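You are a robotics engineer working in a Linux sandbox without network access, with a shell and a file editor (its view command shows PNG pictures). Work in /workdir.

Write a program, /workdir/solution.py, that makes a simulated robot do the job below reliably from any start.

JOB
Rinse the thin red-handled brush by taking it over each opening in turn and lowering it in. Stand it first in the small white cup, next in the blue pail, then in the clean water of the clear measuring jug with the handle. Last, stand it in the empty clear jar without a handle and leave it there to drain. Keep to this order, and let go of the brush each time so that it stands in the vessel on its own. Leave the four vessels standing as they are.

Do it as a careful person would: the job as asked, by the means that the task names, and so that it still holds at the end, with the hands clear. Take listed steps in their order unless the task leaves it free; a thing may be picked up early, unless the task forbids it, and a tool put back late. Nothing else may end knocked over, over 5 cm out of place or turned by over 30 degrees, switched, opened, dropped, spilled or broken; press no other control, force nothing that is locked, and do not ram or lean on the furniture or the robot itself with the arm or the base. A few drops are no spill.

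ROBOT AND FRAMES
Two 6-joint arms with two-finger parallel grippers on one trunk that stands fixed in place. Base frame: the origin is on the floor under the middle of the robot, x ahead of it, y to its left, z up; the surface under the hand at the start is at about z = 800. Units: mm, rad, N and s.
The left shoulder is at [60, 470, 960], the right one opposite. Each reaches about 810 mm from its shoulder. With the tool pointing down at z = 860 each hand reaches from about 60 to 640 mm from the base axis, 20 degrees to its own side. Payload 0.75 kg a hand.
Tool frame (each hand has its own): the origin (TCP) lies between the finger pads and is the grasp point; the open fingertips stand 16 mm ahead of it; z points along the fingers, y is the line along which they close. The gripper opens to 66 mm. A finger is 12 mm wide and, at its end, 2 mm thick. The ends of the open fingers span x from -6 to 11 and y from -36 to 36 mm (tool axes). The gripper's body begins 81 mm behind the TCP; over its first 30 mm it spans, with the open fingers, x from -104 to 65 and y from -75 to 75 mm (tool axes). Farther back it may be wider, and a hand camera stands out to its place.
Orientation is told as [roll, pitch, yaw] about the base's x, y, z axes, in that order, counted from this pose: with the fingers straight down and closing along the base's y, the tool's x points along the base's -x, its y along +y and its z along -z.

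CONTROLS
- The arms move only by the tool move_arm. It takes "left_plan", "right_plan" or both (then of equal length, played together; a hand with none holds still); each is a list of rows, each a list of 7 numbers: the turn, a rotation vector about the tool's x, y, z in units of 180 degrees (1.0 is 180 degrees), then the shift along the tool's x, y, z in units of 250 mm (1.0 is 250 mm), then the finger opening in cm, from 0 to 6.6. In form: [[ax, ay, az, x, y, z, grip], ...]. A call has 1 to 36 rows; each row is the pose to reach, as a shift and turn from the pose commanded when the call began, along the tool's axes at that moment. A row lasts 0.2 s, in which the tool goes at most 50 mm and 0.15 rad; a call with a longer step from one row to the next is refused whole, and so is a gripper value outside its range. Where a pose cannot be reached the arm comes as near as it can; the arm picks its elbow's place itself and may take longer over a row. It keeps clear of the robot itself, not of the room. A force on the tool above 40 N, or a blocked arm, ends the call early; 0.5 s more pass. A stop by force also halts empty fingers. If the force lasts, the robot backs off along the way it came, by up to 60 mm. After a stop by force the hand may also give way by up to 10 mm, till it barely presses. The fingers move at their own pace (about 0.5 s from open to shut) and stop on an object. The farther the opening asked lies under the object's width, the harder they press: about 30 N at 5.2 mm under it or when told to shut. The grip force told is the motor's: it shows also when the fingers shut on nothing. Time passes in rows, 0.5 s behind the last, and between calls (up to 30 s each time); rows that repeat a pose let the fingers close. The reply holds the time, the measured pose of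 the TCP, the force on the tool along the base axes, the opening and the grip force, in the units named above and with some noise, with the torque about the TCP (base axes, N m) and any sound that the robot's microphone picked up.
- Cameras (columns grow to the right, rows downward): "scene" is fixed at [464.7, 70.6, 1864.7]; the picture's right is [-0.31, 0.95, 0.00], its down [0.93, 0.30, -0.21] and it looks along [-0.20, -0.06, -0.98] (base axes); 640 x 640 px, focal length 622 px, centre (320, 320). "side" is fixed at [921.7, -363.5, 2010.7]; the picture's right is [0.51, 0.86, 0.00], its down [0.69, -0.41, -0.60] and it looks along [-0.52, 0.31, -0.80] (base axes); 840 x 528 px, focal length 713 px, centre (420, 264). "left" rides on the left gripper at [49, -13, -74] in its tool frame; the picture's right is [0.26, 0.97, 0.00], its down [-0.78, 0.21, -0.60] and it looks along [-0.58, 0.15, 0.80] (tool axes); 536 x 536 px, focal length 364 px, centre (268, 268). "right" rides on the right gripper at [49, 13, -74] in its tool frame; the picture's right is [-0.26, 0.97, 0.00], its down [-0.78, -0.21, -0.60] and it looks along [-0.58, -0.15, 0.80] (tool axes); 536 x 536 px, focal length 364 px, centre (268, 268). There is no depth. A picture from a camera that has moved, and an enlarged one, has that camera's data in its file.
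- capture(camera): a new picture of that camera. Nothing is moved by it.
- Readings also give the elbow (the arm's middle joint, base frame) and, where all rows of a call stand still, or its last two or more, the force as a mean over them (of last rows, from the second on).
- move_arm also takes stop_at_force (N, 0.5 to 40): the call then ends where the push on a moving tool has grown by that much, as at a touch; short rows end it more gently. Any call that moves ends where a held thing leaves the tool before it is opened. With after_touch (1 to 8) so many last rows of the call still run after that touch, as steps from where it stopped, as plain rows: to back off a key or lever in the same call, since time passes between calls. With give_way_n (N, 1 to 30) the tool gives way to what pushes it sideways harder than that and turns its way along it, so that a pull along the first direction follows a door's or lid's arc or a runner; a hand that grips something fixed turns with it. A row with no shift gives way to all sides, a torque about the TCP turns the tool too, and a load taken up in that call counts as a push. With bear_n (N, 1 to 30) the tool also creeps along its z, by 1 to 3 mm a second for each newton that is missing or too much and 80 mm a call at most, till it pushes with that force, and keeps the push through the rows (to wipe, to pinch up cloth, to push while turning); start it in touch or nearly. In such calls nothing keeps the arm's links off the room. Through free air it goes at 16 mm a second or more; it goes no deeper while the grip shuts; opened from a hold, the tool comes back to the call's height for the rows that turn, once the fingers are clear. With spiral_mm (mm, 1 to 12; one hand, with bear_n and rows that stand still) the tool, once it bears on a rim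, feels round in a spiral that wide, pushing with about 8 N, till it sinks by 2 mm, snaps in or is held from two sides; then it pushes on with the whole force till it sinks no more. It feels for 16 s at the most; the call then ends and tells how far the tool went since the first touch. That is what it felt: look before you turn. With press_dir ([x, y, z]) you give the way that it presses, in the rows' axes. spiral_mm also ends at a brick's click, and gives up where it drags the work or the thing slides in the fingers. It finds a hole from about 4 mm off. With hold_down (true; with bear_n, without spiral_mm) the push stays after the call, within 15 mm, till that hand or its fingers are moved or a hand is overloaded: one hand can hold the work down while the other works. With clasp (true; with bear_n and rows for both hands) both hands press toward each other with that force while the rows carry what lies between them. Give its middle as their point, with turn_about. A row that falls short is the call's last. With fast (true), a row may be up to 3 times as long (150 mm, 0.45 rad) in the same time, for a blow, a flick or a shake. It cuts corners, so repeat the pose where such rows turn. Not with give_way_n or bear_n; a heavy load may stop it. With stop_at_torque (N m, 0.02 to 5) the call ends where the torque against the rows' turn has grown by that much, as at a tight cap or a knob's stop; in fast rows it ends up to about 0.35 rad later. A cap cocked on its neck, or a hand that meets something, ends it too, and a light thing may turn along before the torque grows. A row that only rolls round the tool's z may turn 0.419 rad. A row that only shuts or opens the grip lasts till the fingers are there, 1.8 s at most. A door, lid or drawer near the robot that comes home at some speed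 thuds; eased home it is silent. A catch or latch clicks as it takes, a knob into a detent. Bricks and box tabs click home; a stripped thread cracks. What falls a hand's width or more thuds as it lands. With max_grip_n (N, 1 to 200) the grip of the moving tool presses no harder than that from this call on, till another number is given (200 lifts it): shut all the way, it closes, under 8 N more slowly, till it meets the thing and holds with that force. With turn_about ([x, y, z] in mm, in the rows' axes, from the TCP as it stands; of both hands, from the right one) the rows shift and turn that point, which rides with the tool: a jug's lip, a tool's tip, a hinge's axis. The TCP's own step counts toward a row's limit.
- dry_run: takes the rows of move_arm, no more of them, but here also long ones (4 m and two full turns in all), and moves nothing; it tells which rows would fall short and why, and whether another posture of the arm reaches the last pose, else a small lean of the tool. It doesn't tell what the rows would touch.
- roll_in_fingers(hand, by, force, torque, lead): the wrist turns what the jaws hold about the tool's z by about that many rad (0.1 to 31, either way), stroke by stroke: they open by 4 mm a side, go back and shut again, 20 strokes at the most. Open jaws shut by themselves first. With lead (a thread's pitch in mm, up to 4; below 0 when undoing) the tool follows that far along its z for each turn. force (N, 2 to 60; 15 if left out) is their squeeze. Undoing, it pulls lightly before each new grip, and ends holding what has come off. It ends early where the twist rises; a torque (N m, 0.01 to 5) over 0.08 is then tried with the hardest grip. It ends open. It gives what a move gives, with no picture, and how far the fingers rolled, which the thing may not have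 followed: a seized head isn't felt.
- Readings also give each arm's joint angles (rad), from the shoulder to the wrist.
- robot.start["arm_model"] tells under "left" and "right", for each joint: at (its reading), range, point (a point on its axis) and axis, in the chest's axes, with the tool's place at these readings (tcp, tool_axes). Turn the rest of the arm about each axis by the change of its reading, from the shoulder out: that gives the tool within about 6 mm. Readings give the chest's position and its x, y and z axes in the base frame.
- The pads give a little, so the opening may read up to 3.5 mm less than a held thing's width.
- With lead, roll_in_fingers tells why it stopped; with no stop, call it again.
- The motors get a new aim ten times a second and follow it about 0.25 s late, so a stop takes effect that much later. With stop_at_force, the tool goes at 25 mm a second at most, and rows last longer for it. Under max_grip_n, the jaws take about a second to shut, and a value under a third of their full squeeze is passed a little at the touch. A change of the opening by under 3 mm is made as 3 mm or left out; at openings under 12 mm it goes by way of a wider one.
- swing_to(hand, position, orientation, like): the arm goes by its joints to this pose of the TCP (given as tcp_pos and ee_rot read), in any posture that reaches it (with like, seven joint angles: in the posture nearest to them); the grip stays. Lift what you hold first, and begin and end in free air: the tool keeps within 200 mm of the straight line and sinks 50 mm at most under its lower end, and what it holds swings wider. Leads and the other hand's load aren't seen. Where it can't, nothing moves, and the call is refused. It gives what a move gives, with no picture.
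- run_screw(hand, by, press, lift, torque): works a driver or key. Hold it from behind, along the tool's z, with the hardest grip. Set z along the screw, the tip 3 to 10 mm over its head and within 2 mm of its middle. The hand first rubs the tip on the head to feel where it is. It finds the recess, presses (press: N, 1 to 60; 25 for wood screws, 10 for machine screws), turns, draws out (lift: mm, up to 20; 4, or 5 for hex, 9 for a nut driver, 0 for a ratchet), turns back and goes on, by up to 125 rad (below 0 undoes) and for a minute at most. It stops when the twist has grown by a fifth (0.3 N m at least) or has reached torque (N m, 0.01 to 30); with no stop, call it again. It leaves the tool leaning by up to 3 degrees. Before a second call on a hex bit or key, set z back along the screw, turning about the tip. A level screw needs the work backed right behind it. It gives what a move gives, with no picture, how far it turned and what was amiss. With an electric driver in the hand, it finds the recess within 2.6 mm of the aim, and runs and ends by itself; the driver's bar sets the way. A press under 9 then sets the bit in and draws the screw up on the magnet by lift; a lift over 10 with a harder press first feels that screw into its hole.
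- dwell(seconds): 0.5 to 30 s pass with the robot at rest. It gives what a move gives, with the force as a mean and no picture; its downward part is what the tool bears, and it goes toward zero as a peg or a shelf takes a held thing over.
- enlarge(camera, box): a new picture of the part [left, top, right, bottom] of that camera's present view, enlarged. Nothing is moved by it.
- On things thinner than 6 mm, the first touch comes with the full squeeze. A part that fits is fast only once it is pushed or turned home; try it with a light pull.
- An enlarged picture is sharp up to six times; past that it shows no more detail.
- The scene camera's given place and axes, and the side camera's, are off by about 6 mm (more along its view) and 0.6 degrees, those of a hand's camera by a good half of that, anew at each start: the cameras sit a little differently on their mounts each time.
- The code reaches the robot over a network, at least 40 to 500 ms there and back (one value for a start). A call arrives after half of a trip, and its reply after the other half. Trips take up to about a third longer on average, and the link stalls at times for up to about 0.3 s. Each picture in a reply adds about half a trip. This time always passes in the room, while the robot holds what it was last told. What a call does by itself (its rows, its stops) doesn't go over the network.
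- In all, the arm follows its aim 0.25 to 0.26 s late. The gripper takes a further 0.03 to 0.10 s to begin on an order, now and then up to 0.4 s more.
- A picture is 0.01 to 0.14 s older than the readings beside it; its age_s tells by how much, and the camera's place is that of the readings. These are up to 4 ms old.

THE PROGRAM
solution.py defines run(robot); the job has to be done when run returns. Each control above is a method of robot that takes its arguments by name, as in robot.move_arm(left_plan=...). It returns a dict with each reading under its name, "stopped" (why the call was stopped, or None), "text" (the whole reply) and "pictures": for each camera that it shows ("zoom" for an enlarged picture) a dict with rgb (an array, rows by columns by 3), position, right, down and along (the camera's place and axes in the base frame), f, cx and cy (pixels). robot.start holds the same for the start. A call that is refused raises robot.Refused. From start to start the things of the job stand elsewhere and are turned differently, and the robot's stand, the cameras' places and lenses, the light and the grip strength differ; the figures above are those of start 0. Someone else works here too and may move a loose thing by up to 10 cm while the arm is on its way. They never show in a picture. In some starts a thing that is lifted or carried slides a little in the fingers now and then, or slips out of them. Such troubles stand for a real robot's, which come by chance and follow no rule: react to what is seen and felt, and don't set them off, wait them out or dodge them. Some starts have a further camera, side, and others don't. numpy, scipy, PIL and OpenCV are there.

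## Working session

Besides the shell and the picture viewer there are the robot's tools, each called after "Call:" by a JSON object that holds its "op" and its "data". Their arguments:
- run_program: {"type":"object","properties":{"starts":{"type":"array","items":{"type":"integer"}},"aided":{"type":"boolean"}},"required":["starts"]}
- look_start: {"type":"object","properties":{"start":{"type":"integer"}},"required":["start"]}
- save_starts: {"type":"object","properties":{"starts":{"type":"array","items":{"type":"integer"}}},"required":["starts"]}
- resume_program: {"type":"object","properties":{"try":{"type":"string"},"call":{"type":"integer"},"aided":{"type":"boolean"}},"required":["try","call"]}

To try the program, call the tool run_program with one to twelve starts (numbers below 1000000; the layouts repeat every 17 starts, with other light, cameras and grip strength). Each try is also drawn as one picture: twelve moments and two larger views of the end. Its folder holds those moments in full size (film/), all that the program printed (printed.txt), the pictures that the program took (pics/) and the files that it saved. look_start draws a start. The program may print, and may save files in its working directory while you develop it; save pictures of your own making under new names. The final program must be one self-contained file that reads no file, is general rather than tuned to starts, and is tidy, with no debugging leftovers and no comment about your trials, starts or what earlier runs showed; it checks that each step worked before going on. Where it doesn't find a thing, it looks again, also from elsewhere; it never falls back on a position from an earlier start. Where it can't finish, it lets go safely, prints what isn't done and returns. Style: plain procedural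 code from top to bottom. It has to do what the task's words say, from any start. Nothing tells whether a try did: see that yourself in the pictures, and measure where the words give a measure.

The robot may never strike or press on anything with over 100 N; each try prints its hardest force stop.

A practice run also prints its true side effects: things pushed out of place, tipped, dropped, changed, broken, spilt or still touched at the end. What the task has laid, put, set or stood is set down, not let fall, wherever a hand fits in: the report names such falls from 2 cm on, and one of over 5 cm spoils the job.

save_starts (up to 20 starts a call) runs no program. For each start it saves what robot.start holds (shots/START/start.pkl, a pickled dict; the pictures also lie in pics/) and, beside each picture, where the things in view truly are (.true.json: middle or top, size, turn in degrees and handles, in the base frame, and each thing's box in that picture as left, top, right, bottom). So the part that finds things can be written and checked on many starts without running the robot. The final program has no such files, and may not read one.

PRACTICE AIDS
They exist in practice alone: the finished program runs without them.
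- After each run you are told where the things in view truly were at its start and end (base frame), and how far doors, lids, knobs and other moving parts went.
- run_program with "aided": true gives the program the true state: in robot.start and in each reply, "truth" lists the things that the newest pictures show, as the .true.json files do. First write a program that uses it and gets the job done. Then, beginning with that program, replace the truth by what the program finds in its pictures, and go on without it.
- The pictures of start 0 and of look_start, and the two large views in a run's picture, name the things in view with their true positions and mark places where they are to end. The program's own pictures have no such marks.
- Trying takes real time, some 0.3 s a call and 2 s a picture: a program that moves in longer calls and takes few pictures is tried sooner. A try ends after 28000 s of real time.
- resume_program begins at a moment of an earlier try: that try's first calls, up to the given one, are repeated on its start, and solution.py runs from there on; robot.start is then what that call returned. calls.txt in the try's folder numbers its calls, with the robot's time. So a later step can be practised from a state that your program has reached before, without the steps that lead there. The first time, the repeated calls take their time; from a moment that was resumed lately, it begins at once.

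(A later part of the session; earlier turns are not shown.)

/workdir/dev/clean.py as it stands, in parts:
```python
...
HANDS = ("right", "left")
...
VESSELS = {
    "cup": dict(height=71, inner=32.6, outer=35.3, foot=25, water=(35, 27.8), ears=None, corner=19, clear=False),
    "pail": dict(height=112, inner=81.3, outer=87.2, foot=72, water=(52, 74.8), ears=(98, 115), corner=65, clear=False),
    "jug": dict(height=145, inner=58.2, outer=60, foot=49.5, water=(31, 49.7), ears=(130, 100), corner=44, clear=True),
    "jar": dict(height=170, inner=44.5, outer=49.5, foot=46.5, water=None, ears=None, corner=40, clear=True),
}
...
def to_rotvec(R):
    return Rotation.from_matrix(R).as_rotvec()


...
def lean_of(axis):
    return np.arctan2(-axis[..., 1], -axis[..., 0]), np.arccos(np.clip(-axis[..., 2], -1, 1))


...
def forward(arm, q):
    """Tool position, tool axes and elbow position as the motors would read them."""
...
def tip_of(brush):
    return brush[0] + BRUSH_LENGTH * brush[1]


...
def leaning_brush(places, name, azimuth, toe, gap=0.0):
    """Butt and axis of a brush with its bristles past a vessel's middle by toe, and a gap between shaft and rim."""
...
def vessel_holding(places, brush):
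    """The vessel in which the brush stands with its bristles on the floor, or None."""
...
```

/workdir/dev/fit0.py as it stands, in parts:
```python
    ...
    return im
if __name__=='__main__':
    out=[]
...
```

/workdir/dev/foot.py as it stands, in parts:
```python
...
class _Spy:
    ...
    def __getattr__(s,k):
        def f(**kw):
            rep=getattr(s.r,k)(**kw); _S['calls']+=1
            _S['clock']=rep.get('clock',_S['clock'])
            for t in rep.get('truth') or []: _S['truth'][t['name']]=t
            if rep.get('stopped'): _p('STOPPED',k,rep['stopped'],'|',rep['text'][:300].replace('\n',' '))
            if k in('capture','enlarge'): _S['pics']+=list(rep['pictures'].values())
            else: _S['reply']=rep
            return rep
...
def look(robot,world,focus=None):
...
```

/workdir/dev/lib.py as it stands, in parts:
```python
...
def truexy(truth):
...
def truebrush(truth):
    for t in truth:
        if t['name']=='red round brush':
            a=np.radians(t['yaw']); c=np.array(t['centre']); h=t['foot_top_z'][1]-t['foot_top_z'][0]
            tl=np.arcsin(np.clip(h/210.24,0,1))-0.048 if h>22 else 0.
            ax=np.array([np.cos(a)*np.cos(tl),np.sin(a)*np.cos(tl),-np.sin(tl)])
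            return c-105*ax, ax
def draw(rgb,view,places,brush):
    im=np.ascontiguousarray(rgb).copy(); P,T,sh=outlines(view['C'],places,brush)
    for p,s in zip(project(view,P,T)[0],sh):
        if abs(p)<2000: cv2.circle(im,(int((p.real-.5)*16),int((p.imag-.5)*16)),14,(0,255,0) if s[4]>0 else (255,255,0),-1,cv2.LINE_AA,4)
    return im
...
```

View /workdir/dev/b.png

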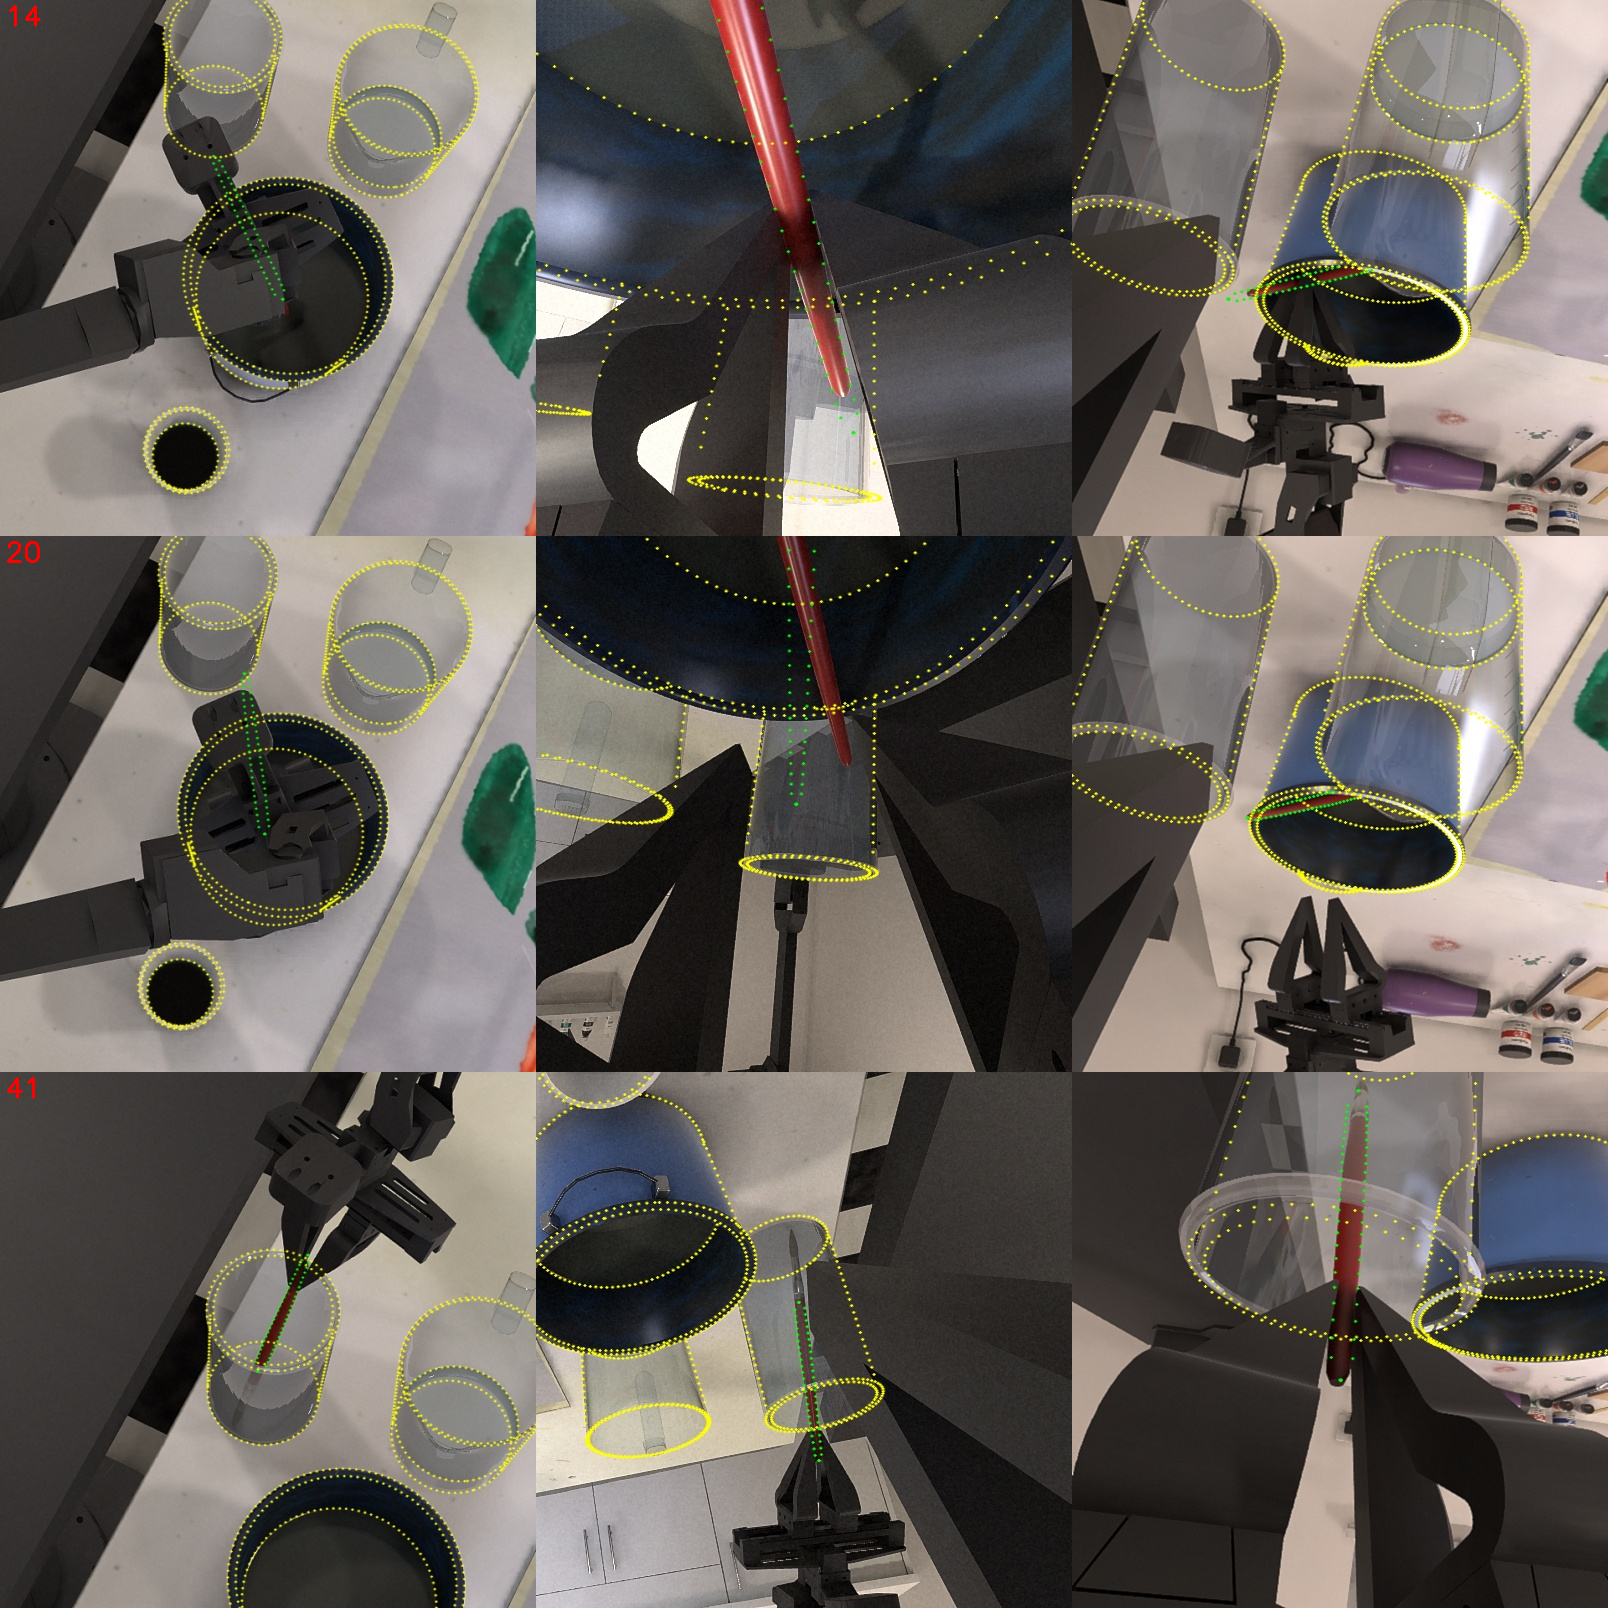

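View /workdir/dev/a.png

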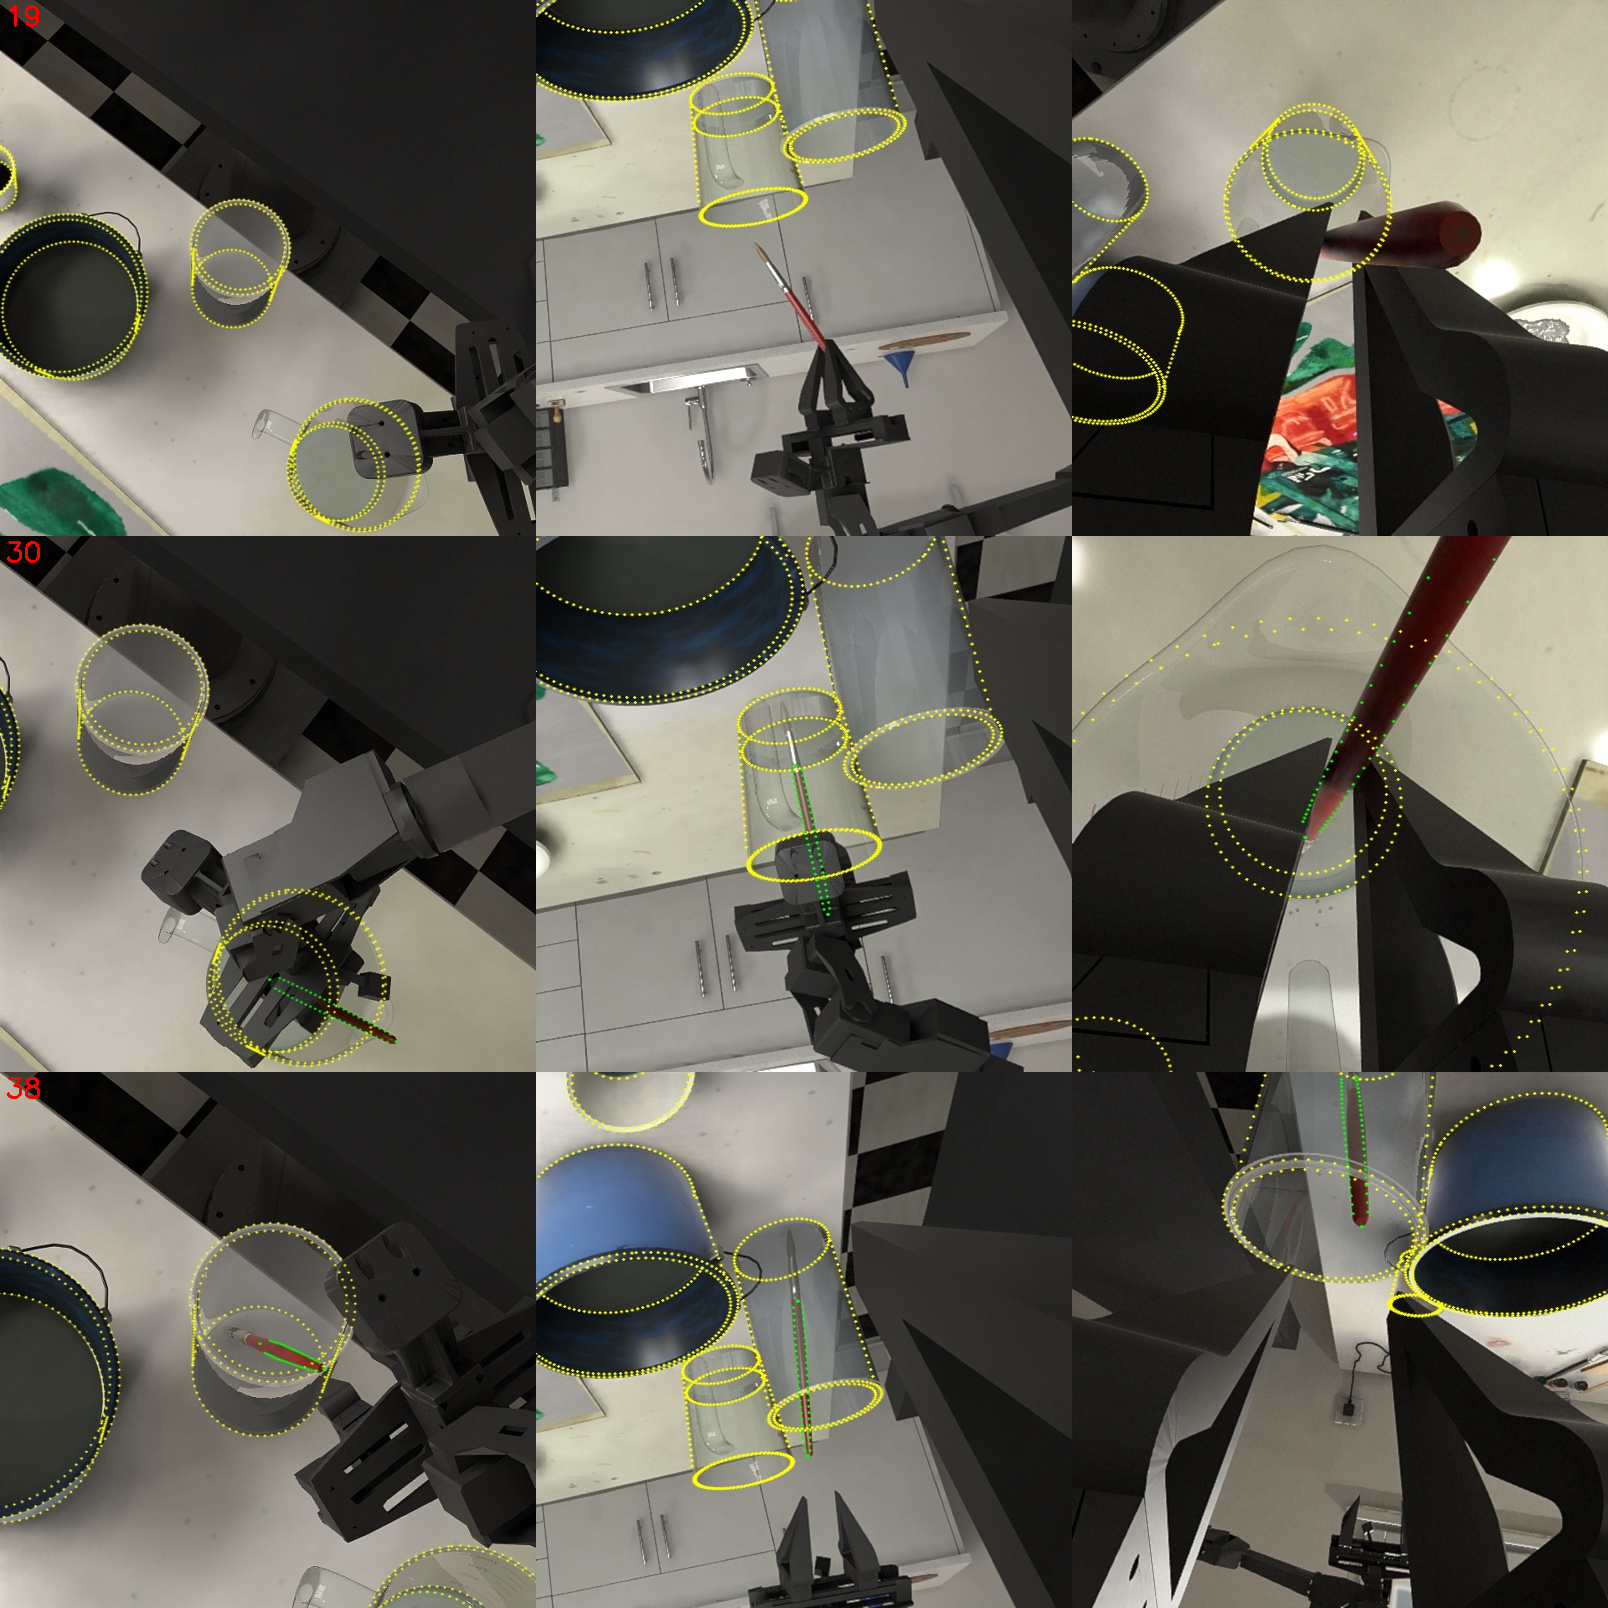

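```bash
cd /workdir; cat > dev/j1.py <<'E'
exec(open('dev/lib.py').read())
import re,ast
D=[]
for d in sorted(glob.glob('runs/00[89]_start*')):
    t=open(d+'/log.txt').read()
    sups={int(n):np.array(ast.literal_eval(s)) for n,s in re.findall(r'LOOK (\d+) \w+ t[\d.]+ sup (\[\[.*?\]\])',t)}
    prev=None; rows={h:[] for h in HANDS}
    for n in sorted(sups):
        L=pickle.load(open(f'{d}/look{n:02d}.pkl','rb')); w=L['world']
        if prev is not None:
            for k,h in enumerate(HANDS):
                a=w['arms'][h]; s=sups[n-1][k+1]
                if s.sum()>110 and (not rows[h] or np.abs(rows[h][-1]['q']-a['seen_at']).max()>.02):
                    rows[h].append(dict(q=a['seen_at'],shift=a['shift'],twist=a['twist'],cmd=prev['arms'][h]['command'],sup=s.sum(),n=n-1,held=prev['arms'][h]['held'] is not None,F=prevr[h+'_ft_force'],T=prevr[h+'_wrist_torque']))
        prev=w; prevr=L['reply']
    for h in HANDS: D.append((d,h,w['arms'][h],rows[h]))
pickle.dump(D,open('dev/jd.pkl','wb'))
for d,h,a,rows in D:
    if d[-1] in '13':
      print(d,h)
      for r in rows[:14]: print('  ',r['n'],r['sup'],r['q'],'shift',r['shift'],'tw',np.degrees(to_rotvec(r['twist'])),'tool',np.degrees(to_rotvec(r['twist']))@forward(a,r['q'])[1],'lag',(r['q']-r['cmd'])*100)
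E
python dev/j1.py
```

```text
runs/009_start1 right
   1 338 [-0.37  0.05  1.28  0.55  1.97 -1.76] shift [ 7.03 -3.28  9.45] tw [ 0.92 -3.59  2.83] tool [ 1.59 -0.93 -4.28] lag [ 0.51  2.85  0.57 -1.08 -0.13  0.67]
   5 330 [-0.38  0.03  1.33  0.54  1.96 -1.7 ] shift [ 6.65 -3.63 12.34] tw [ 0.65 -3.68  2.86] tool [ 1.6  -0.73 -4.36] lag [-1.08  3.48  0.31 -0.45  0.54 -0.48]
   9 318 [-0.36  0.03  1.3   0.55  1.95 -1.72] shift [ 7.75 -3.44 10.77] tw [ 0.8  -3.42  2.89] tool [ 1.42 -0.89 -4.23] lag [ 0.1   4.86 -3.68 -0.93  2.18  1.93]
   13 335 [-0.33  0.06  1.28  0.47  1.96 -1.66] shift [ 5.32 -3.3  12.05] tw [ 0.71 -3.54  3.03] tool [ 1.71 -0.79 -4.33] lag [ 0.78  4.14 -3.39 -1.46  2.14  2.35]
   17 328 [-0.35  0.04  1.28  0.55  1.94 -1.71] shift [ 6.71 -2.64 11.12] tw [ 0.71 -3.32  2.92] tool [ 1.34 -0.84 -4.19] lag [ 0.92  4.85 -5.81 -1.84  3.21  4.18]
   26 319 [-0.34  0.03  1.26  0.54  1.94 -1.7 ] shift [ 5.36 -1.99 11.43] tw [ 0.57 -3.41  3.03] tool [ 1.47 -0.81 -4.27] lag [ 1.55  3.76 -7.67 -3.86  4.43  6.8 ]
   29 302 [-0.33  0.05  1.22  0.54  1.95 -1.69] shift [ 6.31 -1.98 11.12] tw [ 0.62 -3.19  3.08] tool [ 1.26 -0.83 -4.21] lag [  2.37   5.78 -10.95  -4.32   6.05   8.74]
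   33 314 [-0.32  0.04  1.24  0.53  1.93 -1.7 ] shift [ 6.72 -0.78 11.  ] tw [ 0.59 -3.05  3.09] tool [ 1.18 -0.79 -4.14] lag [ 3.88  5.87 -9.93 -5.61  5.61  9.14]
   37 304 [-0.31  0.05  1.2   0.53  1.94 -1.69] shift [ 4.52 -1.48 12.54] tw [ 0.44 -3.32  3.1 ] tool [ 1.46 -0.71 -4.27] lag [  4.54   7.62 -13.13  -6.14   6.9   10.73]
   45 301 [-0.29  0.06  1.17  0.52  1.93 -1.67] shift [ 5.59 -1.33 11.4 ] tw [ 0.59 -3.1   3.1 ] tool [ 1.33 -0.88 -4.12] lag [  5.77   8.96 -16.61  -9.04   7.85  12.74]
   49 326 [-0.26  0.05  1.15  0.5   1.92 -1.64] shift [ 4.74 -1.24 12.28] tw [ 0.48 -3.03  3.25] tool [ 1.31 -0.87 -4.18] lag [  9.35  10.13 -18.96 -10.96   8.38  14.68]
   53 326 [-0.24  0.06  1.12  0.5   1.92 -1.64] shift [ 4.27 -1.12 12.37] tw [ 0.51 -3.04  3.3 ] tool [ 1.3  -0.9  -4.22] lag [ 10.13  11.62 -21.34 -12.66   9.62  16.6 ]
runs/009_start1 left
   1 274 [ 0.38  0.05  1.27 -0.56  1.98  1.76] shift [1.04 6.08 1.34] tw [ 0.84  0.04 -2.75] tool [1.46 0.85 2.32] lag [-0.06  2.84 -0.1   0.78 -0.17 -0.9 ]
   2 176 [-0.2  -0.04  1.39 -0.53  1.63  1.24] shift [ 3.68  4.75 -2.23] tw [ 1.95 -0.93 -3.08] tool [0.74 1.91 3.15] lag [0.55 2.91 0.12 0.85 0.8  0.48]
   5 277 [ 0.39  0.04  1.28 -0.58  1.97  1.71] shift [ 5.64  4.15 -1.34] tw [ 0.66  0.92 -2.49] tool [2.09 0.74 1.6 ] lag [-0.57  2.01 -1.34  1.72  0.31 -0.9 ]
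   6 183 [-0.2  -0.05  1.4  -0.54  1.62  1.25] shift [ 5.78  5.04 -1.5 ] tw [ 2.03 -0.65 -3.29] tool [1.12 1.98 3.19] lag [ 0.85  4.05 -0.45  0.68  1.16  0.45]
   9 267 [ 0.39  0.02  1.33 -0.58  1.95  1.72] shift [2.89 6.7  1.52] tw [ 0.8   0.28 -2.81] tool [1.73 0.86 2.21] lag [-1.    2.24  0.17  2.46 -0.35 -0.45]
   10 159 [-0.21 -0.04  1.4  -0.54  1.62  1.24] shift [ 5.4   6.4  -1.05] tw [ 1.97 -0.56 -3.22] tool [1.15 1.96 3.07] lag [ 0.8   4.76 -0.88  0.66  1.68  0.21]
   13 281 [ 0.38  0.03  1.31 -0.59  1.96  1.71] shift [ 4.01  7.39 -0.33] tw [ 0.5   0.27 -3.01] tool [1.85 0.56 2.37] lag [-1.67  3.15 -1.24  2.79  0.38 -1.42]
   14 159 [-0.22 -0.04  1.4  -0.53  1.62  1.23] shift [ 7.23  9.39 -2.47] tw [ 1.65  0.15 -2.85] tool [1.55 1.67 2.38] lag [ 0.58  5.59 -0.41  0.91  1.46  0.26]
   17 271 [ 0.38  0.02  1.33 -0.59  1.94  1.71] shift [ 4.4   8.76 -0.93] tw [ 0.44  0.31 -3.09] tool [1.93 0.5  2.42] lag [-2.01  4.13 -0.57  3.25 -0.15 -1.52]
   18 165 [-0.22 -0.04  1.4  -0.53  1.62  1.23] shift [ 7.1  10.35 -3.14] tw [ 1.5   0.31 -2.79] tool [1.66 1.53 2.24] lag [ 0.19  6.54 -0.2   1.08  1.32  0.57]
   21 273 [ 0.36  0.01  1.34 -0.58  1.94  1.71] shift [ 6.    5.81 -2.23] tw [ 0.48  1.1  -2.6 ] tool [2.31 0.55 1.59] lag [-3.38  4.04  0.28  4.11 -0.58 -1.96]
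   22 192 [-0.22 -0.05  1.4  -0.53  1.62  1.24] shift [ 5.93  5.58 -2.38] tw [ 1.99 -0.49 -3.46] tool [1.32 1.94 3.26] lag [-0.35  7.09 -0.32  1.6   1.66  0.1 ]
   25 273 [ 0.38  0.02  1.32 -0.59  1.96  1.71] shift [3.41 7.9  0.39] tw [ 0.64  0.21 -3.25] tool [1.92 0.7  2.62] lag [-4.01  4.49 -0.56  4.9  -0.1  -2.54]
   26 158 [-0.22 -0.04  1.41 -0.54  1.61  1.23] shift [ 5.81  8.92 -1.87] tw [ 1.87 -0.06 -3.14] tool [1.52 1.88 2.74] lag [-0.43  7.33  0.68  1.52  1.39  0.36]
runs/009_start3 right
   1 410 [-0.37  0.05  1.27  0.55  1.98 -1.76] shift [ 1.24  0.18 -0.21] tw [-0.68  0.74  1.1 ] tool [-1.2   0.69 -0.57] lag [ 0.53  3.11 -0.09 -1.47  0.26  0.49]
   3 202 [ 0.63  0.19  2.03  0.46  0.73 -1.24] shift [-0.31  0.24 -1.04] tw [-1.2   0.64  1.27] tool [-1.06  1.2  -0.95] lag [-0.05  0.17  0.   -0.37  0.56  0.24]
   16 408 [-0.27 -0.02  1.35  0.58  1.88 -1.66] shift [ 2.12  4.83 -1.1 ] tw [-0.89  1.05  1.2 ] tool [-1.52  0.89 -0.48] lag [ 0.2   3.11 -0.03 -0.99 -0.26  0.46]
   23 337 [ 0.02 -0.06  1.41  0.56  1.73 -1.43] shift [ 2.13  2.07 -2.09] tw [-0.92  0.57  1.34] tool [-1.18  0.91 -0.86] lag [ 0.12  3.24 -0.1  -0.96  0.54 -0.06]
runs/009_start3 left
   1 372 [ 0.38  0.05  1.28 -0.55  1.97  1.77] shift [-1.43 11.43 -4.05] tw [ 0.44  0.95 -2.22] tool [1.96 0.45 1.4 ] lag [ 0.03  2.88  0.32  1.07  0.05 -0.03]
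   2 230 [-0.23 -0.02  1.35 -0.52  1.63  1.23] shift [-0.92 14.27 -5.31] tw [ 1.29  0.18 -2.04] tool [1.17 1.27 1.69] lag [ 0.07  3.37 -0.27  0.87  0.5  -0.01]
   9 366 [ 0.33  0.01  1.31 -0.59  1.93  1.68] shift [-2.62 11.84 -2.26] tw [ 0.9   0.63 -2.33] tool [1.77 0.91 1.64] lag [-0.25 -0.34  1.41  1.37 -0.51 -0.48]
   19 133 [-0.53 -0.05  1.48 -0.09  1.75 -0.81] shift [-0.43 12.23 -0.66] tw [ 2.48  0.54 -3.6 ] tool [-2.85 -0.04  3.35] lag [-0.08 -0.15  0.62  0.55 -0.32 -0.17]
   24 211 [-0.78 -0.49  2.27  0.33  0.91  0.97] shift [ 2.27 14.39 -1.2 ] tw [ 3.05  0.3  -1.44] tool [1.17 1.63 2.72] lag [-0.41 -0.26  0.53  1.01  0.53 -1.22]
   25 179 [-0.72 -0.38  2.32  0.32  0.72  1.01] shift [ 1.55 14.33 -1.81] tw [ 2.89  0.27 -1.66] tool [1.2  1.37 2.81] lag [-0.59 -0.22  0.04  1.13  1.   -1.53]
   26 189 [-0.85 -0.24  1.5  -0.13  1.26  0.16] shift [ 0.04 14.57 -2.92] tw [ 2.54 -1.22 -1.45] tool [-1.07  1.55  2.55] lag [-0.11  0.53  0.74  0.3   0.6  -0.35]
```

```bash
cd /workdir; cat > dev/j2.py <<'E'
exec(open('dev/lib.py').read())
D=pickle.load(open('dev/jd.pkl','rb'))
def jac(a,q):
    p,R,_=forward(a,q); J=np.zeros((6,6))
    for i in range(6):
        dq=np.zeros(6); dq[i]=1e-5; p2,R2,_=forward(a,q+dq); J[:3,i]=(p2-p)/1e-5; J[3:,i]=to_rotvec(R2@R.T)/1e-5
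    return p,R,J
def skew(v): return np.array([[0,-v[2],v[1]],[v[2],0,-v[0]],[-v[1],v[0],0]])
def basis(a,q,kind):
    p,R,J=jac(a,q); cols=[];sig=[]
    cols+=[np.eye(6)[:,:3]]; sig+=[7]*3
    cols+=[np.vstack([-skew(p-[430,0,1850]),np.eye(3)])]; sig+=[.008]*3
    if kind>=1: cols+=[J]; sig+=[.004,.004,.006,.015,.015,.02]
    if kind>=2: cols+=[np.vstack([R,0*R]),np.vstack([-skew(R@[-49,0,74])@R,R])]; sig+=[1.5]*3+[.008]*3
    if kind>=3:
        g=J[2]/400; cols+=[J*g]; sig+=[1e-6,.005,.005,.02,.02,1e-6]
    if kind>=4: cols+=[J*np.sin(q),J*np.cos(q)]; sig+=[.003,.003,.003,.01,.01,.01]*2
    return np.hstack(cols),np.array(sig)
for kind in (-1,1,2,3,4):
    E=[]
    for d,h,a,rows in D:
        for k in range(1,len(rows)):
            if np.abs(rows[k]['q']-rows[k-1]['q']).max()<.5 or d[-1]=='1': continue
            Y=[np.r_[r['shift'],to_rotvec(r['twist'])] for r in rows[:k+1]]
            if kind<0: E.append(Y[k]-Y[k-1]); continue
            B=[basis(a,r['q'],kind) for r in rows[:k+1]]; s=B[0][1]; W=np.tile([1/1.5]*3+[1/.006]*3,k)
            A=np.vstack([b[0] for b in B[:k]])*W[:,None]; y=np.concatenate(Y[:k])*W
            x=np.linalg.solve(A.T@A+np.diag(s**-2.),A.T@y); E.append(Y[k]-B[k][0]@x)
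    E=np.array(E)*[1,1,1,57,57,57]; print(kind,len(E),np.sqrt((E**2).mean(0)),np.abs(E).max(0))
# joint-space view of the errors
for d,h,a,rows in D:
  if d[-1] in '5':
    print(d,h)
    for r in rows: print('  ',r['n'],r['sup'],r['q'],'shift',r['shift'],'dq',np.degrees(np.linalg.solve(jac(a,r['q'])[2],np.r_[r['shift']-rows[0]['shift']*0,to_rotvec(r['twist'])])),'lag',(r['q']-r['cmd'])*100)
E
python dev/j2.py
```

```text
-1 69 [2.51 3.21 3.05 1.36 1.1  1.36] [7.4  9.44 9.24 4.78 2.83 5.73]
1 69 [2.96 2.86 2.62 0.89 0.62 0.64] [10.99  8.49 11.18  5.43  2.27  3.98]
2 69 [2.67 2.75 2.66 0.94 0.63 0.74] [10.33  8.54 11.87  5.29  2.29  4.19]
3 69 [2.79 2.7  3.32 1.   0.64 0.73] [10.56  8.06 19.55  5.34  2.25  4.11]
4 69 [2.72 2.68 3.15 0.99 0.65 0.76] [ 9.24  7.6  17.5   5.34  2.61  4.23]
runs/009_start5 right
   1 390 [-0.37  0.05  1.27  0.55  1.98 -1.75] shift [-5.63  5.76 -1.86] dq [ 0.71 -2.35  3.02 -0.8  -2.01  2.55] lag [ 0.89  2.88 -0.14 -1.08  0.26  1.34]
   12 114 [ 0.88  0.54  0.83  0.33  1.51 -1.95] shift [-3.67  9.76  1.51] dq [ 1.22  0.67 -1.37 -0.8  -0.67  3.54] lag [-0.03  0.73  0.98 -0.52 -0.22 -0.05]
   15 154 [ 0.77  0.61  1.02  0.36  1.3  -2.16] shift [-5.7   9.88  0.11] dq [ 1.31 -0.48  0.98 -0.33 -2.3   3.7 ] lag [ 0.35  4.71  0.8  -0.57 -0.09  0.02]
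   16 368 [-0.32  0.05  1.25  0.54  1.97 -1.76] shift [-5.72  6.41 -2.24] dq [ 0.89 -2.39  3.16 -0.86 -2.14  2.67] lag [ 0.62  2.61  0.94 -1.07 -1.09 -0.32]
   23 331 [ 0.01 -0.01  1.34  0.58  1.78 -1.49] shift [-5.71  6.    1.9 ] dq [ 1.39 -1.56  1.19 -0.98 -1.17  3.79] lag [ 0.34  2.92 -0.13 -1.25  0.6   0.2 ]
runs/009_start5 left
   1 343 [ 0.38  0.05  1.27 -0.55  1.97  1.76] shift [-5.51 12.7  -1.92] dq [ 0.98  1.24 -1.75  2.22  3.03  1.3 ] lag [-0.29  2.85  0.04  1.08 -0.23 -0.51]
   2 217 [-0.21 -0.02  1.37 -0.55  1.61  1.27] shift [-4.44 10.44 -2.29] dq [ 0.36  0.08 -0.73  2.25  2.84  0.94] lag [0.26 2.69 0.23 0.98 0.33 0.47]
   9 298 [ 0.35  0.03  1.31 -0.61  1.93  1.72] shift [-5.1  11.9  -2.18] dq [ 0.84  1.19 -1.78  2.24  3.07  1.28] lag [-0.04 -0.    1.55  1.28 -0.46  0.1 ]
   24 145 [-0.34  0.04  1.69 -0.39  1.27  1.73] shift [-4.99  8.08 -2.92] dq [-0.23 -0.27  0.12  2.67  1.68  0.96] lag [ 0.25  3.24  0.06  0.56  0.31 -1.02]
   25 143 [-0.39  0.09  1.78 -0.41  1.11  1.73] shift [-5.52  8.05 -2.61] dq [-0.18 -0.33  0.18  2.7   1.75  0.75] lag [0.38 0.4  0.09 0.58 0.34 0.04]
```

```bash
cd /workdir; cp -r src dev/src_v1; cat > dev/replay.py <<'E'
# chained replay of recorded looks:  python dev/replay.py tag dir...
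import sys,os
os.environ['OMP_NUM_THREADS']=os.environ['OPENBLAS_NUM_THREADS']='1'
exec(open('/workdir/dev/lib.py').read())
cv2.setNumThreads(1)
import copy
class Fake:
    def __init__(s,lens): s.start=dict(pictures=lens)
    def load(s,L):
        s.L=L; s.pics=[dict(p,rgb=cv2.imdecode(p['rgb'],1)) for p in L['pics']]; s.i=0
    def dwell(s,seconds): return s.L['reply']
    def capture(s,camera,box=None):
        p=s.pics[('scene','right','left').index(camera)]; return dict(pictures={camera:p,'zoom':p})
    enlarge=capture
FITS=[]; _adj=adjust
def adjust(views,*a,**k):
    r=_adj(views,*a,**k)
    if len(views)>1: FITS.append(r)
    return r
def replay(d,upto=99,hook=None,show=()):
    out=[]; world=None
    for n in range(1,upto+1):
        f=f'{d}/look{n:02d}.pkl'
        if not os.path.exists(f): break
        L=pickle.load(open(f,'rb')); w0=L['world']
        if world is None:
            world=copy.deepcopy(w0); rb=Fake(None); rb.load(L); rb.start['pictures']=dict(zip(('scene','right','left'),rb.pics))
            for a in world['arms'].values(): a.setdefault('doubt',None)
        rb.load(L)
        for h,a in world['arms'].items():
            b=w0['arms'][h]
            if b['held'] is None and a['held'] is not None:
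                a['held']=None
                v=vessel_holding(world['places'],world['brush']) if world['brush'] else None
                if v: world['brush']=leaning_brush(world['places'],v,lean_of(world['brush'][1])[0],VESSELS[v]['corner'])
            elif b['held'] is not None and a['held'] is None: a['held']=b['held']
            a['opening']=b['opening']
        if hook: hook(n,world,rb,L)
        before=copy.deepcopy(world); FITS.clear(); t0=time.process_time()
        ok=look(rb,world,L['focus']); t0=time.process_time()-t0
        tr=list(L['truth'].values()); tb,tx=truebrush(tr),truexy(tr); br=world['brush']
        r=dict(d=d,n=n,ok=ok,t=t0,found=br is not None,held=None,focus=L['focus'] is not None)
        fit=[f for f in FITS if f[1] is world['places']][0]; r['sup']=fit[3]; r['strain']=fit[4]
        if tb is not None and tx:
            v=min(tx,key=lambda v:np.linalg.norm(tx[v]-tip_of(tb)[:2])); g=np.r_[world['places'][v]-tx[v],0]; r['v']=v
            r['g']={v:world['places'][v]-tx[v] for v in tx}
            err=lambda b:np.r_[b[0]-tb[0]-g,tip_of(b)-tip_of(tb)-g]
            if br is not None: r['err']=err(br)
            r['alts']=[(round(f[3][:,4].sum()),round(np.abs(err(f[2])).max()),round(f[4])) for f in FITS if f[2] is not None]
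        for h,a in world['arms'].items():
            if a['held'] is not None: r['held']=np.r_[a['held'][0]-before['arms'][h]['held'][0],tip_of(a['held'])-tip_of(before['arms'][h]['held'])]
        r['fix']=np.array([v['fix'][:6] for v in fit[0]])*[1,1,1,57,57,57]
        out.append(r)
        if n in show:
            cv2.imwrite(f'/workdir/dev/show{list(show).index(n)}.png',np.hstack([cv2.resize(draw(p['rgb'],v,fit[1],fit[2]),(536,536),interpolation=cv2.INTER_AREA) for p,v in zip(rb.pics,fit[0])])[...,::-1])
    return out
def line(r):
    np.set_printoptions(precision=1)
    return '%s %2d %s %s err %s held %s sup %s ves %s alts %s'%(r['d'][5:],r['n'],r['ok'],r.get('v'),r.get('err'),r['held'],r['sup'][:,4].round().astype(int),r['sup'][:,:4].sum(1).round().astype(int),r.get('alts'))
if __name__=='__main__' and len(sys.argv)>2:
    from multiprocessing import Pool
    with Pool(2) as p: R=sum(p.map(replay,sys.argv[2:],1),[])
    pickle.dump(R,open(f'/workdir/dev/R_{sys.argv[1]}.pkl','wb'))
    E=np.array([r['err'] for r in R if 'err' in r]); m=np.maximum(np.linalg.norm(E[:,:3],axis=1),np.linalg.norm(E[:,3:],axis=1))
    print(len(R),'notfound',sum(not r['found'] for r in R),'notok',sum(not r['ok'] for r in R),'rms',np.sqrt((E**2).mean(0)),'mean',E.mean(0),'pct',np.percentile(m,[50,75,90,97,100]),'t %.1f'%np.mean([r['t'] for r in R]))
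    for r in R:
        if not r['found'] or ('err' in r and np.abs(r['err']).max()>6) or (not r['ok'] and r['n']>1): print(line(r).replace('  ',' '))
E
sed -i 's/runs\/009_start1\b//' dev/replay.py; mkdir -p dev/r1; for n in 01 02 03 04 05 06 07 08 09 10 11 12; do cp runs/009_start1/look$n.pkl dev/r1/; done
time python dev/replay.py base runs/008_start0 runs/009_start[2-8] dev/r1 | cut -c1-220
```

```text
270 notfound 5 notok 21 rms [1.91 1.99 2.69 2.1  2.38 2.57] mean [-0.72  0.26 -1.52  0.69 -0.33  0.19] pct [ 3.23  4.61  6.65  8.3  20.1 ] t 2.0
009_start2 12 True pail err [0. 5. 2.5 1.7 7.4 2.7] held [ 1.1 -0.1 -4.1 -1.2 0.9 3.9] sup [ 0 27 32] ves [392 81 288] alts [(60, 7, 5), (60, 5, 4)]
009_start2 14 False pail err [-9.6 7.7 8.8 -7.6 7.9 10.9] held [-15.  0.4 -1. -12.1 -1.2 -11.7] sup [ 0 21 22] ves [415 33 263] alts [(36, 4, 7), (44, 11, 5)]
009_start2 15 False pail err [ 1.2 1.3 -0.7 2.9 0.8 1.3] held [14.5 -0.1 3. 14.3 0.7 3.8] sup [ 4 24 37] ves [432 70 276] alts [(47, 11, 3), (65, 3, 4)]
009_start2 18 False pail err [-13.  7.6 13. -11.1  6.3 15.5] held [-21.3 -0.3 -1.8 -19.6 -0.8 -8.9] sup [ 0 19 22] ves [457 54 248] alts [(37, 2, 3), (41, 16, 3)]
009_start2 19 True pail err [-12.9  6.6 12.7 -10.2  8.3 14.3] held [-0.6 0.1 1.5 0.1 0. -2. ] sup [ 0 19 22] ves [458 50 244] alts [(40, 14, 1), (42, 15, 1)]
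009_start2 20 False pail err [-1.5 -2.6 -1.1 1.5 -0.4 0.8] held None sup [ 0 20 20] ves [444 113 264] alts [(33, 17, 13), (0, 256, 3), (34, 34, 4), (40, 3, 5), (0, 128, 3)]
009_start2 40 True jar err [-1.  6.6 -2.6 0.6 4.4 -2. ] held [ 1.2 -0. -1.4 4. -1.1 -2.1] sup [36 34 36] ves [335 194 138] alts [(106, 7, 4), (95, 12, 5)]
009_start3 18 True pail err [-0.7 2.3 -5.7 7.5 -4.7 7.7] held None sup [14 7 35] ves [211 286 49] alts [(51, 5, 2), (57, 8, 2), (41, 3, 4)]
009_start4 5 True cup err [ 0.4 -1.5 -6. -0.6 -6.4 -6.9] held [ 2.8 -0.3 2.6 3.3 0.2 1.2] sup [21 30 33] ves [229  0 164] alts [(84, 7, 7), (83, 6, 7)]
009_start4 6 True cup err [ 0.8 -0.2 -1.3 0.9 -6. -3. ] held [-3.5 0.1 -2.1 -3.5 0.2 -2.2] sup [24 25 35] ves [235  3 150] alts [(84, 6, 5), (84, 6, 5)]
009_start4 7 True cup err [ 1.6 -0.4 -0.6 1.8 -6.1 -2.2] held [-0.4 -0.1 -0.9 -0.3 0.2 -1. ] sup [22 28 33] ves [229 10 171] alts [(84, 6, 2), (84, 6, 2)]
009_start4 17 True pail err [-4.2 4.2 0.4 -0.1 -0.1 8.3] held None sup [17 24 33] ves [446 300 69] alts [(64, 5, 9), (74, 8, 9), (58, 1, 10)]
009_start4 18 True pail err [-3.9 2.2 1.7 0.8 1.6 6.7] held None sup [10 11 37] ves [434 280 40] alts [(58, 7, 1), (48, 10, 1), (38, 3, 3)]
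009_start6 10 True cup err [ 1.5 -6.2 -1.4 -1.  2.3 2.9] held [ 0.9 2.3 1.7 -0.1 1.6 -1.3] sup [19 23 15] ves [134 40 144] alts [(56, 6, 1), (56, 6, 2)]
009_start7 17 True pail err [-1.2 5.6 -0.1 -0.4 0.5 6.7] held None sup [12 26 38] ves [319 293 122] alts [(68, 3, 4), (76, 7, 5), (64, 2, 6)]
009_start7 18 True pail err [-1.2 5.6 1.2 -0.6 0.7 7.6] held None sup [11 24 32] ves [331 311 69] alts [(67, 8, 3), (9, 222, 3), (32, 34, 4), (57, 2, 6), (6, 445, 3)]
009_start7 19 False jug err None held [0. 0. 0. 0. 0. 0.] sup [0 0 0] ves [440 198 152] alts [(20, 10, 5), (19, 14, 4)]
009_start7 20 False jug err None held [0. 0. 0. 0. 0. 0.] sup [0 0 0] ves [410 205 157] alts [(29, 8, 4), (24, 7, 4)]
009_start7 21 False jug err None held [0. 0. 0. 0. 0. 0.] sup [0 0 0] ves [418 209 156] alts [(28, 7, 4), (26, 5, 3)]
009_start7 22 False jug err None held [0. 0. 0. 0. 0. 0.] sup [0 0 0] ves [416 220 175] alts [(26, 8, 6), (29, 13, 6)]
009_start7 23 False jug err None held [0. 0. 0. 0. 0. 0.] sup [0 0 0] ves [410 220 167] alts [(28, 6, 4), (26, 6, 2)]
009_start7 24 False jug err [ 0.2 0.6 -5.  3.3 -4. -1. ] held None sup [42 19 12] ves [532 344 308] alts [(73, 5, 11)]
009_start7 28 True jug err [ 0.9 2.6 -7.3 -2.5 -7.1 -1.4] held [ 5.7 2.3 4.8 0. -1.2 -3.8] sup [ 8 18 27] ves [327 205 77] alts [(53, 7, 5), (33, 24, 4)]
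009_start7 29 True jug err [ 0.7 0.5 -7.3 -1.3 -3.7 -5. ] held [-5. -1.4 -0.9 -2.8 -0.  2.5] sup [23 9 22] ves [188 205 62] alts [(54, 7, 4), (51, 13, 3)]
009_start7 30 True jug err [ 0.1 0.5 -7.9 -0.1 -1.9 -6.5] held [-0.  0.1 0.3 1.3 1.4 2.3] sup [23 3 24] ves [171 229 47] alts [(51, 8, 2), (51, 8, 2)]
009_start7 31 False jug err [-0.8 2. -0.3 -3.2 6.6 -3.9] held None sup [35 21 22] ves [182 218 96] alts [(66, 3, 13), (78, 7, 6), (43, 36, 4)]
009_start7 38 False jar err [ 0.7 0.6 -0.3 -4.6 12.9 -4.3] held None sup [37 8 12] ves [219 289 176] alts [(51, 3, 7), (48, 2, 5), (57, 13, 7)]
009_start8 5 True cup err [ 1. -0.6 0.1 0.8 -7.3 -1.6] held [-1. -2.2 -5.8 -2.7 1.1 2.6] sup [39 18 33] ves [244  0 119] alts [(90, 7, 4), (88, 11, 2)]
real	4m44.589s
user	9m3.954s
sys	0m2.077s
```

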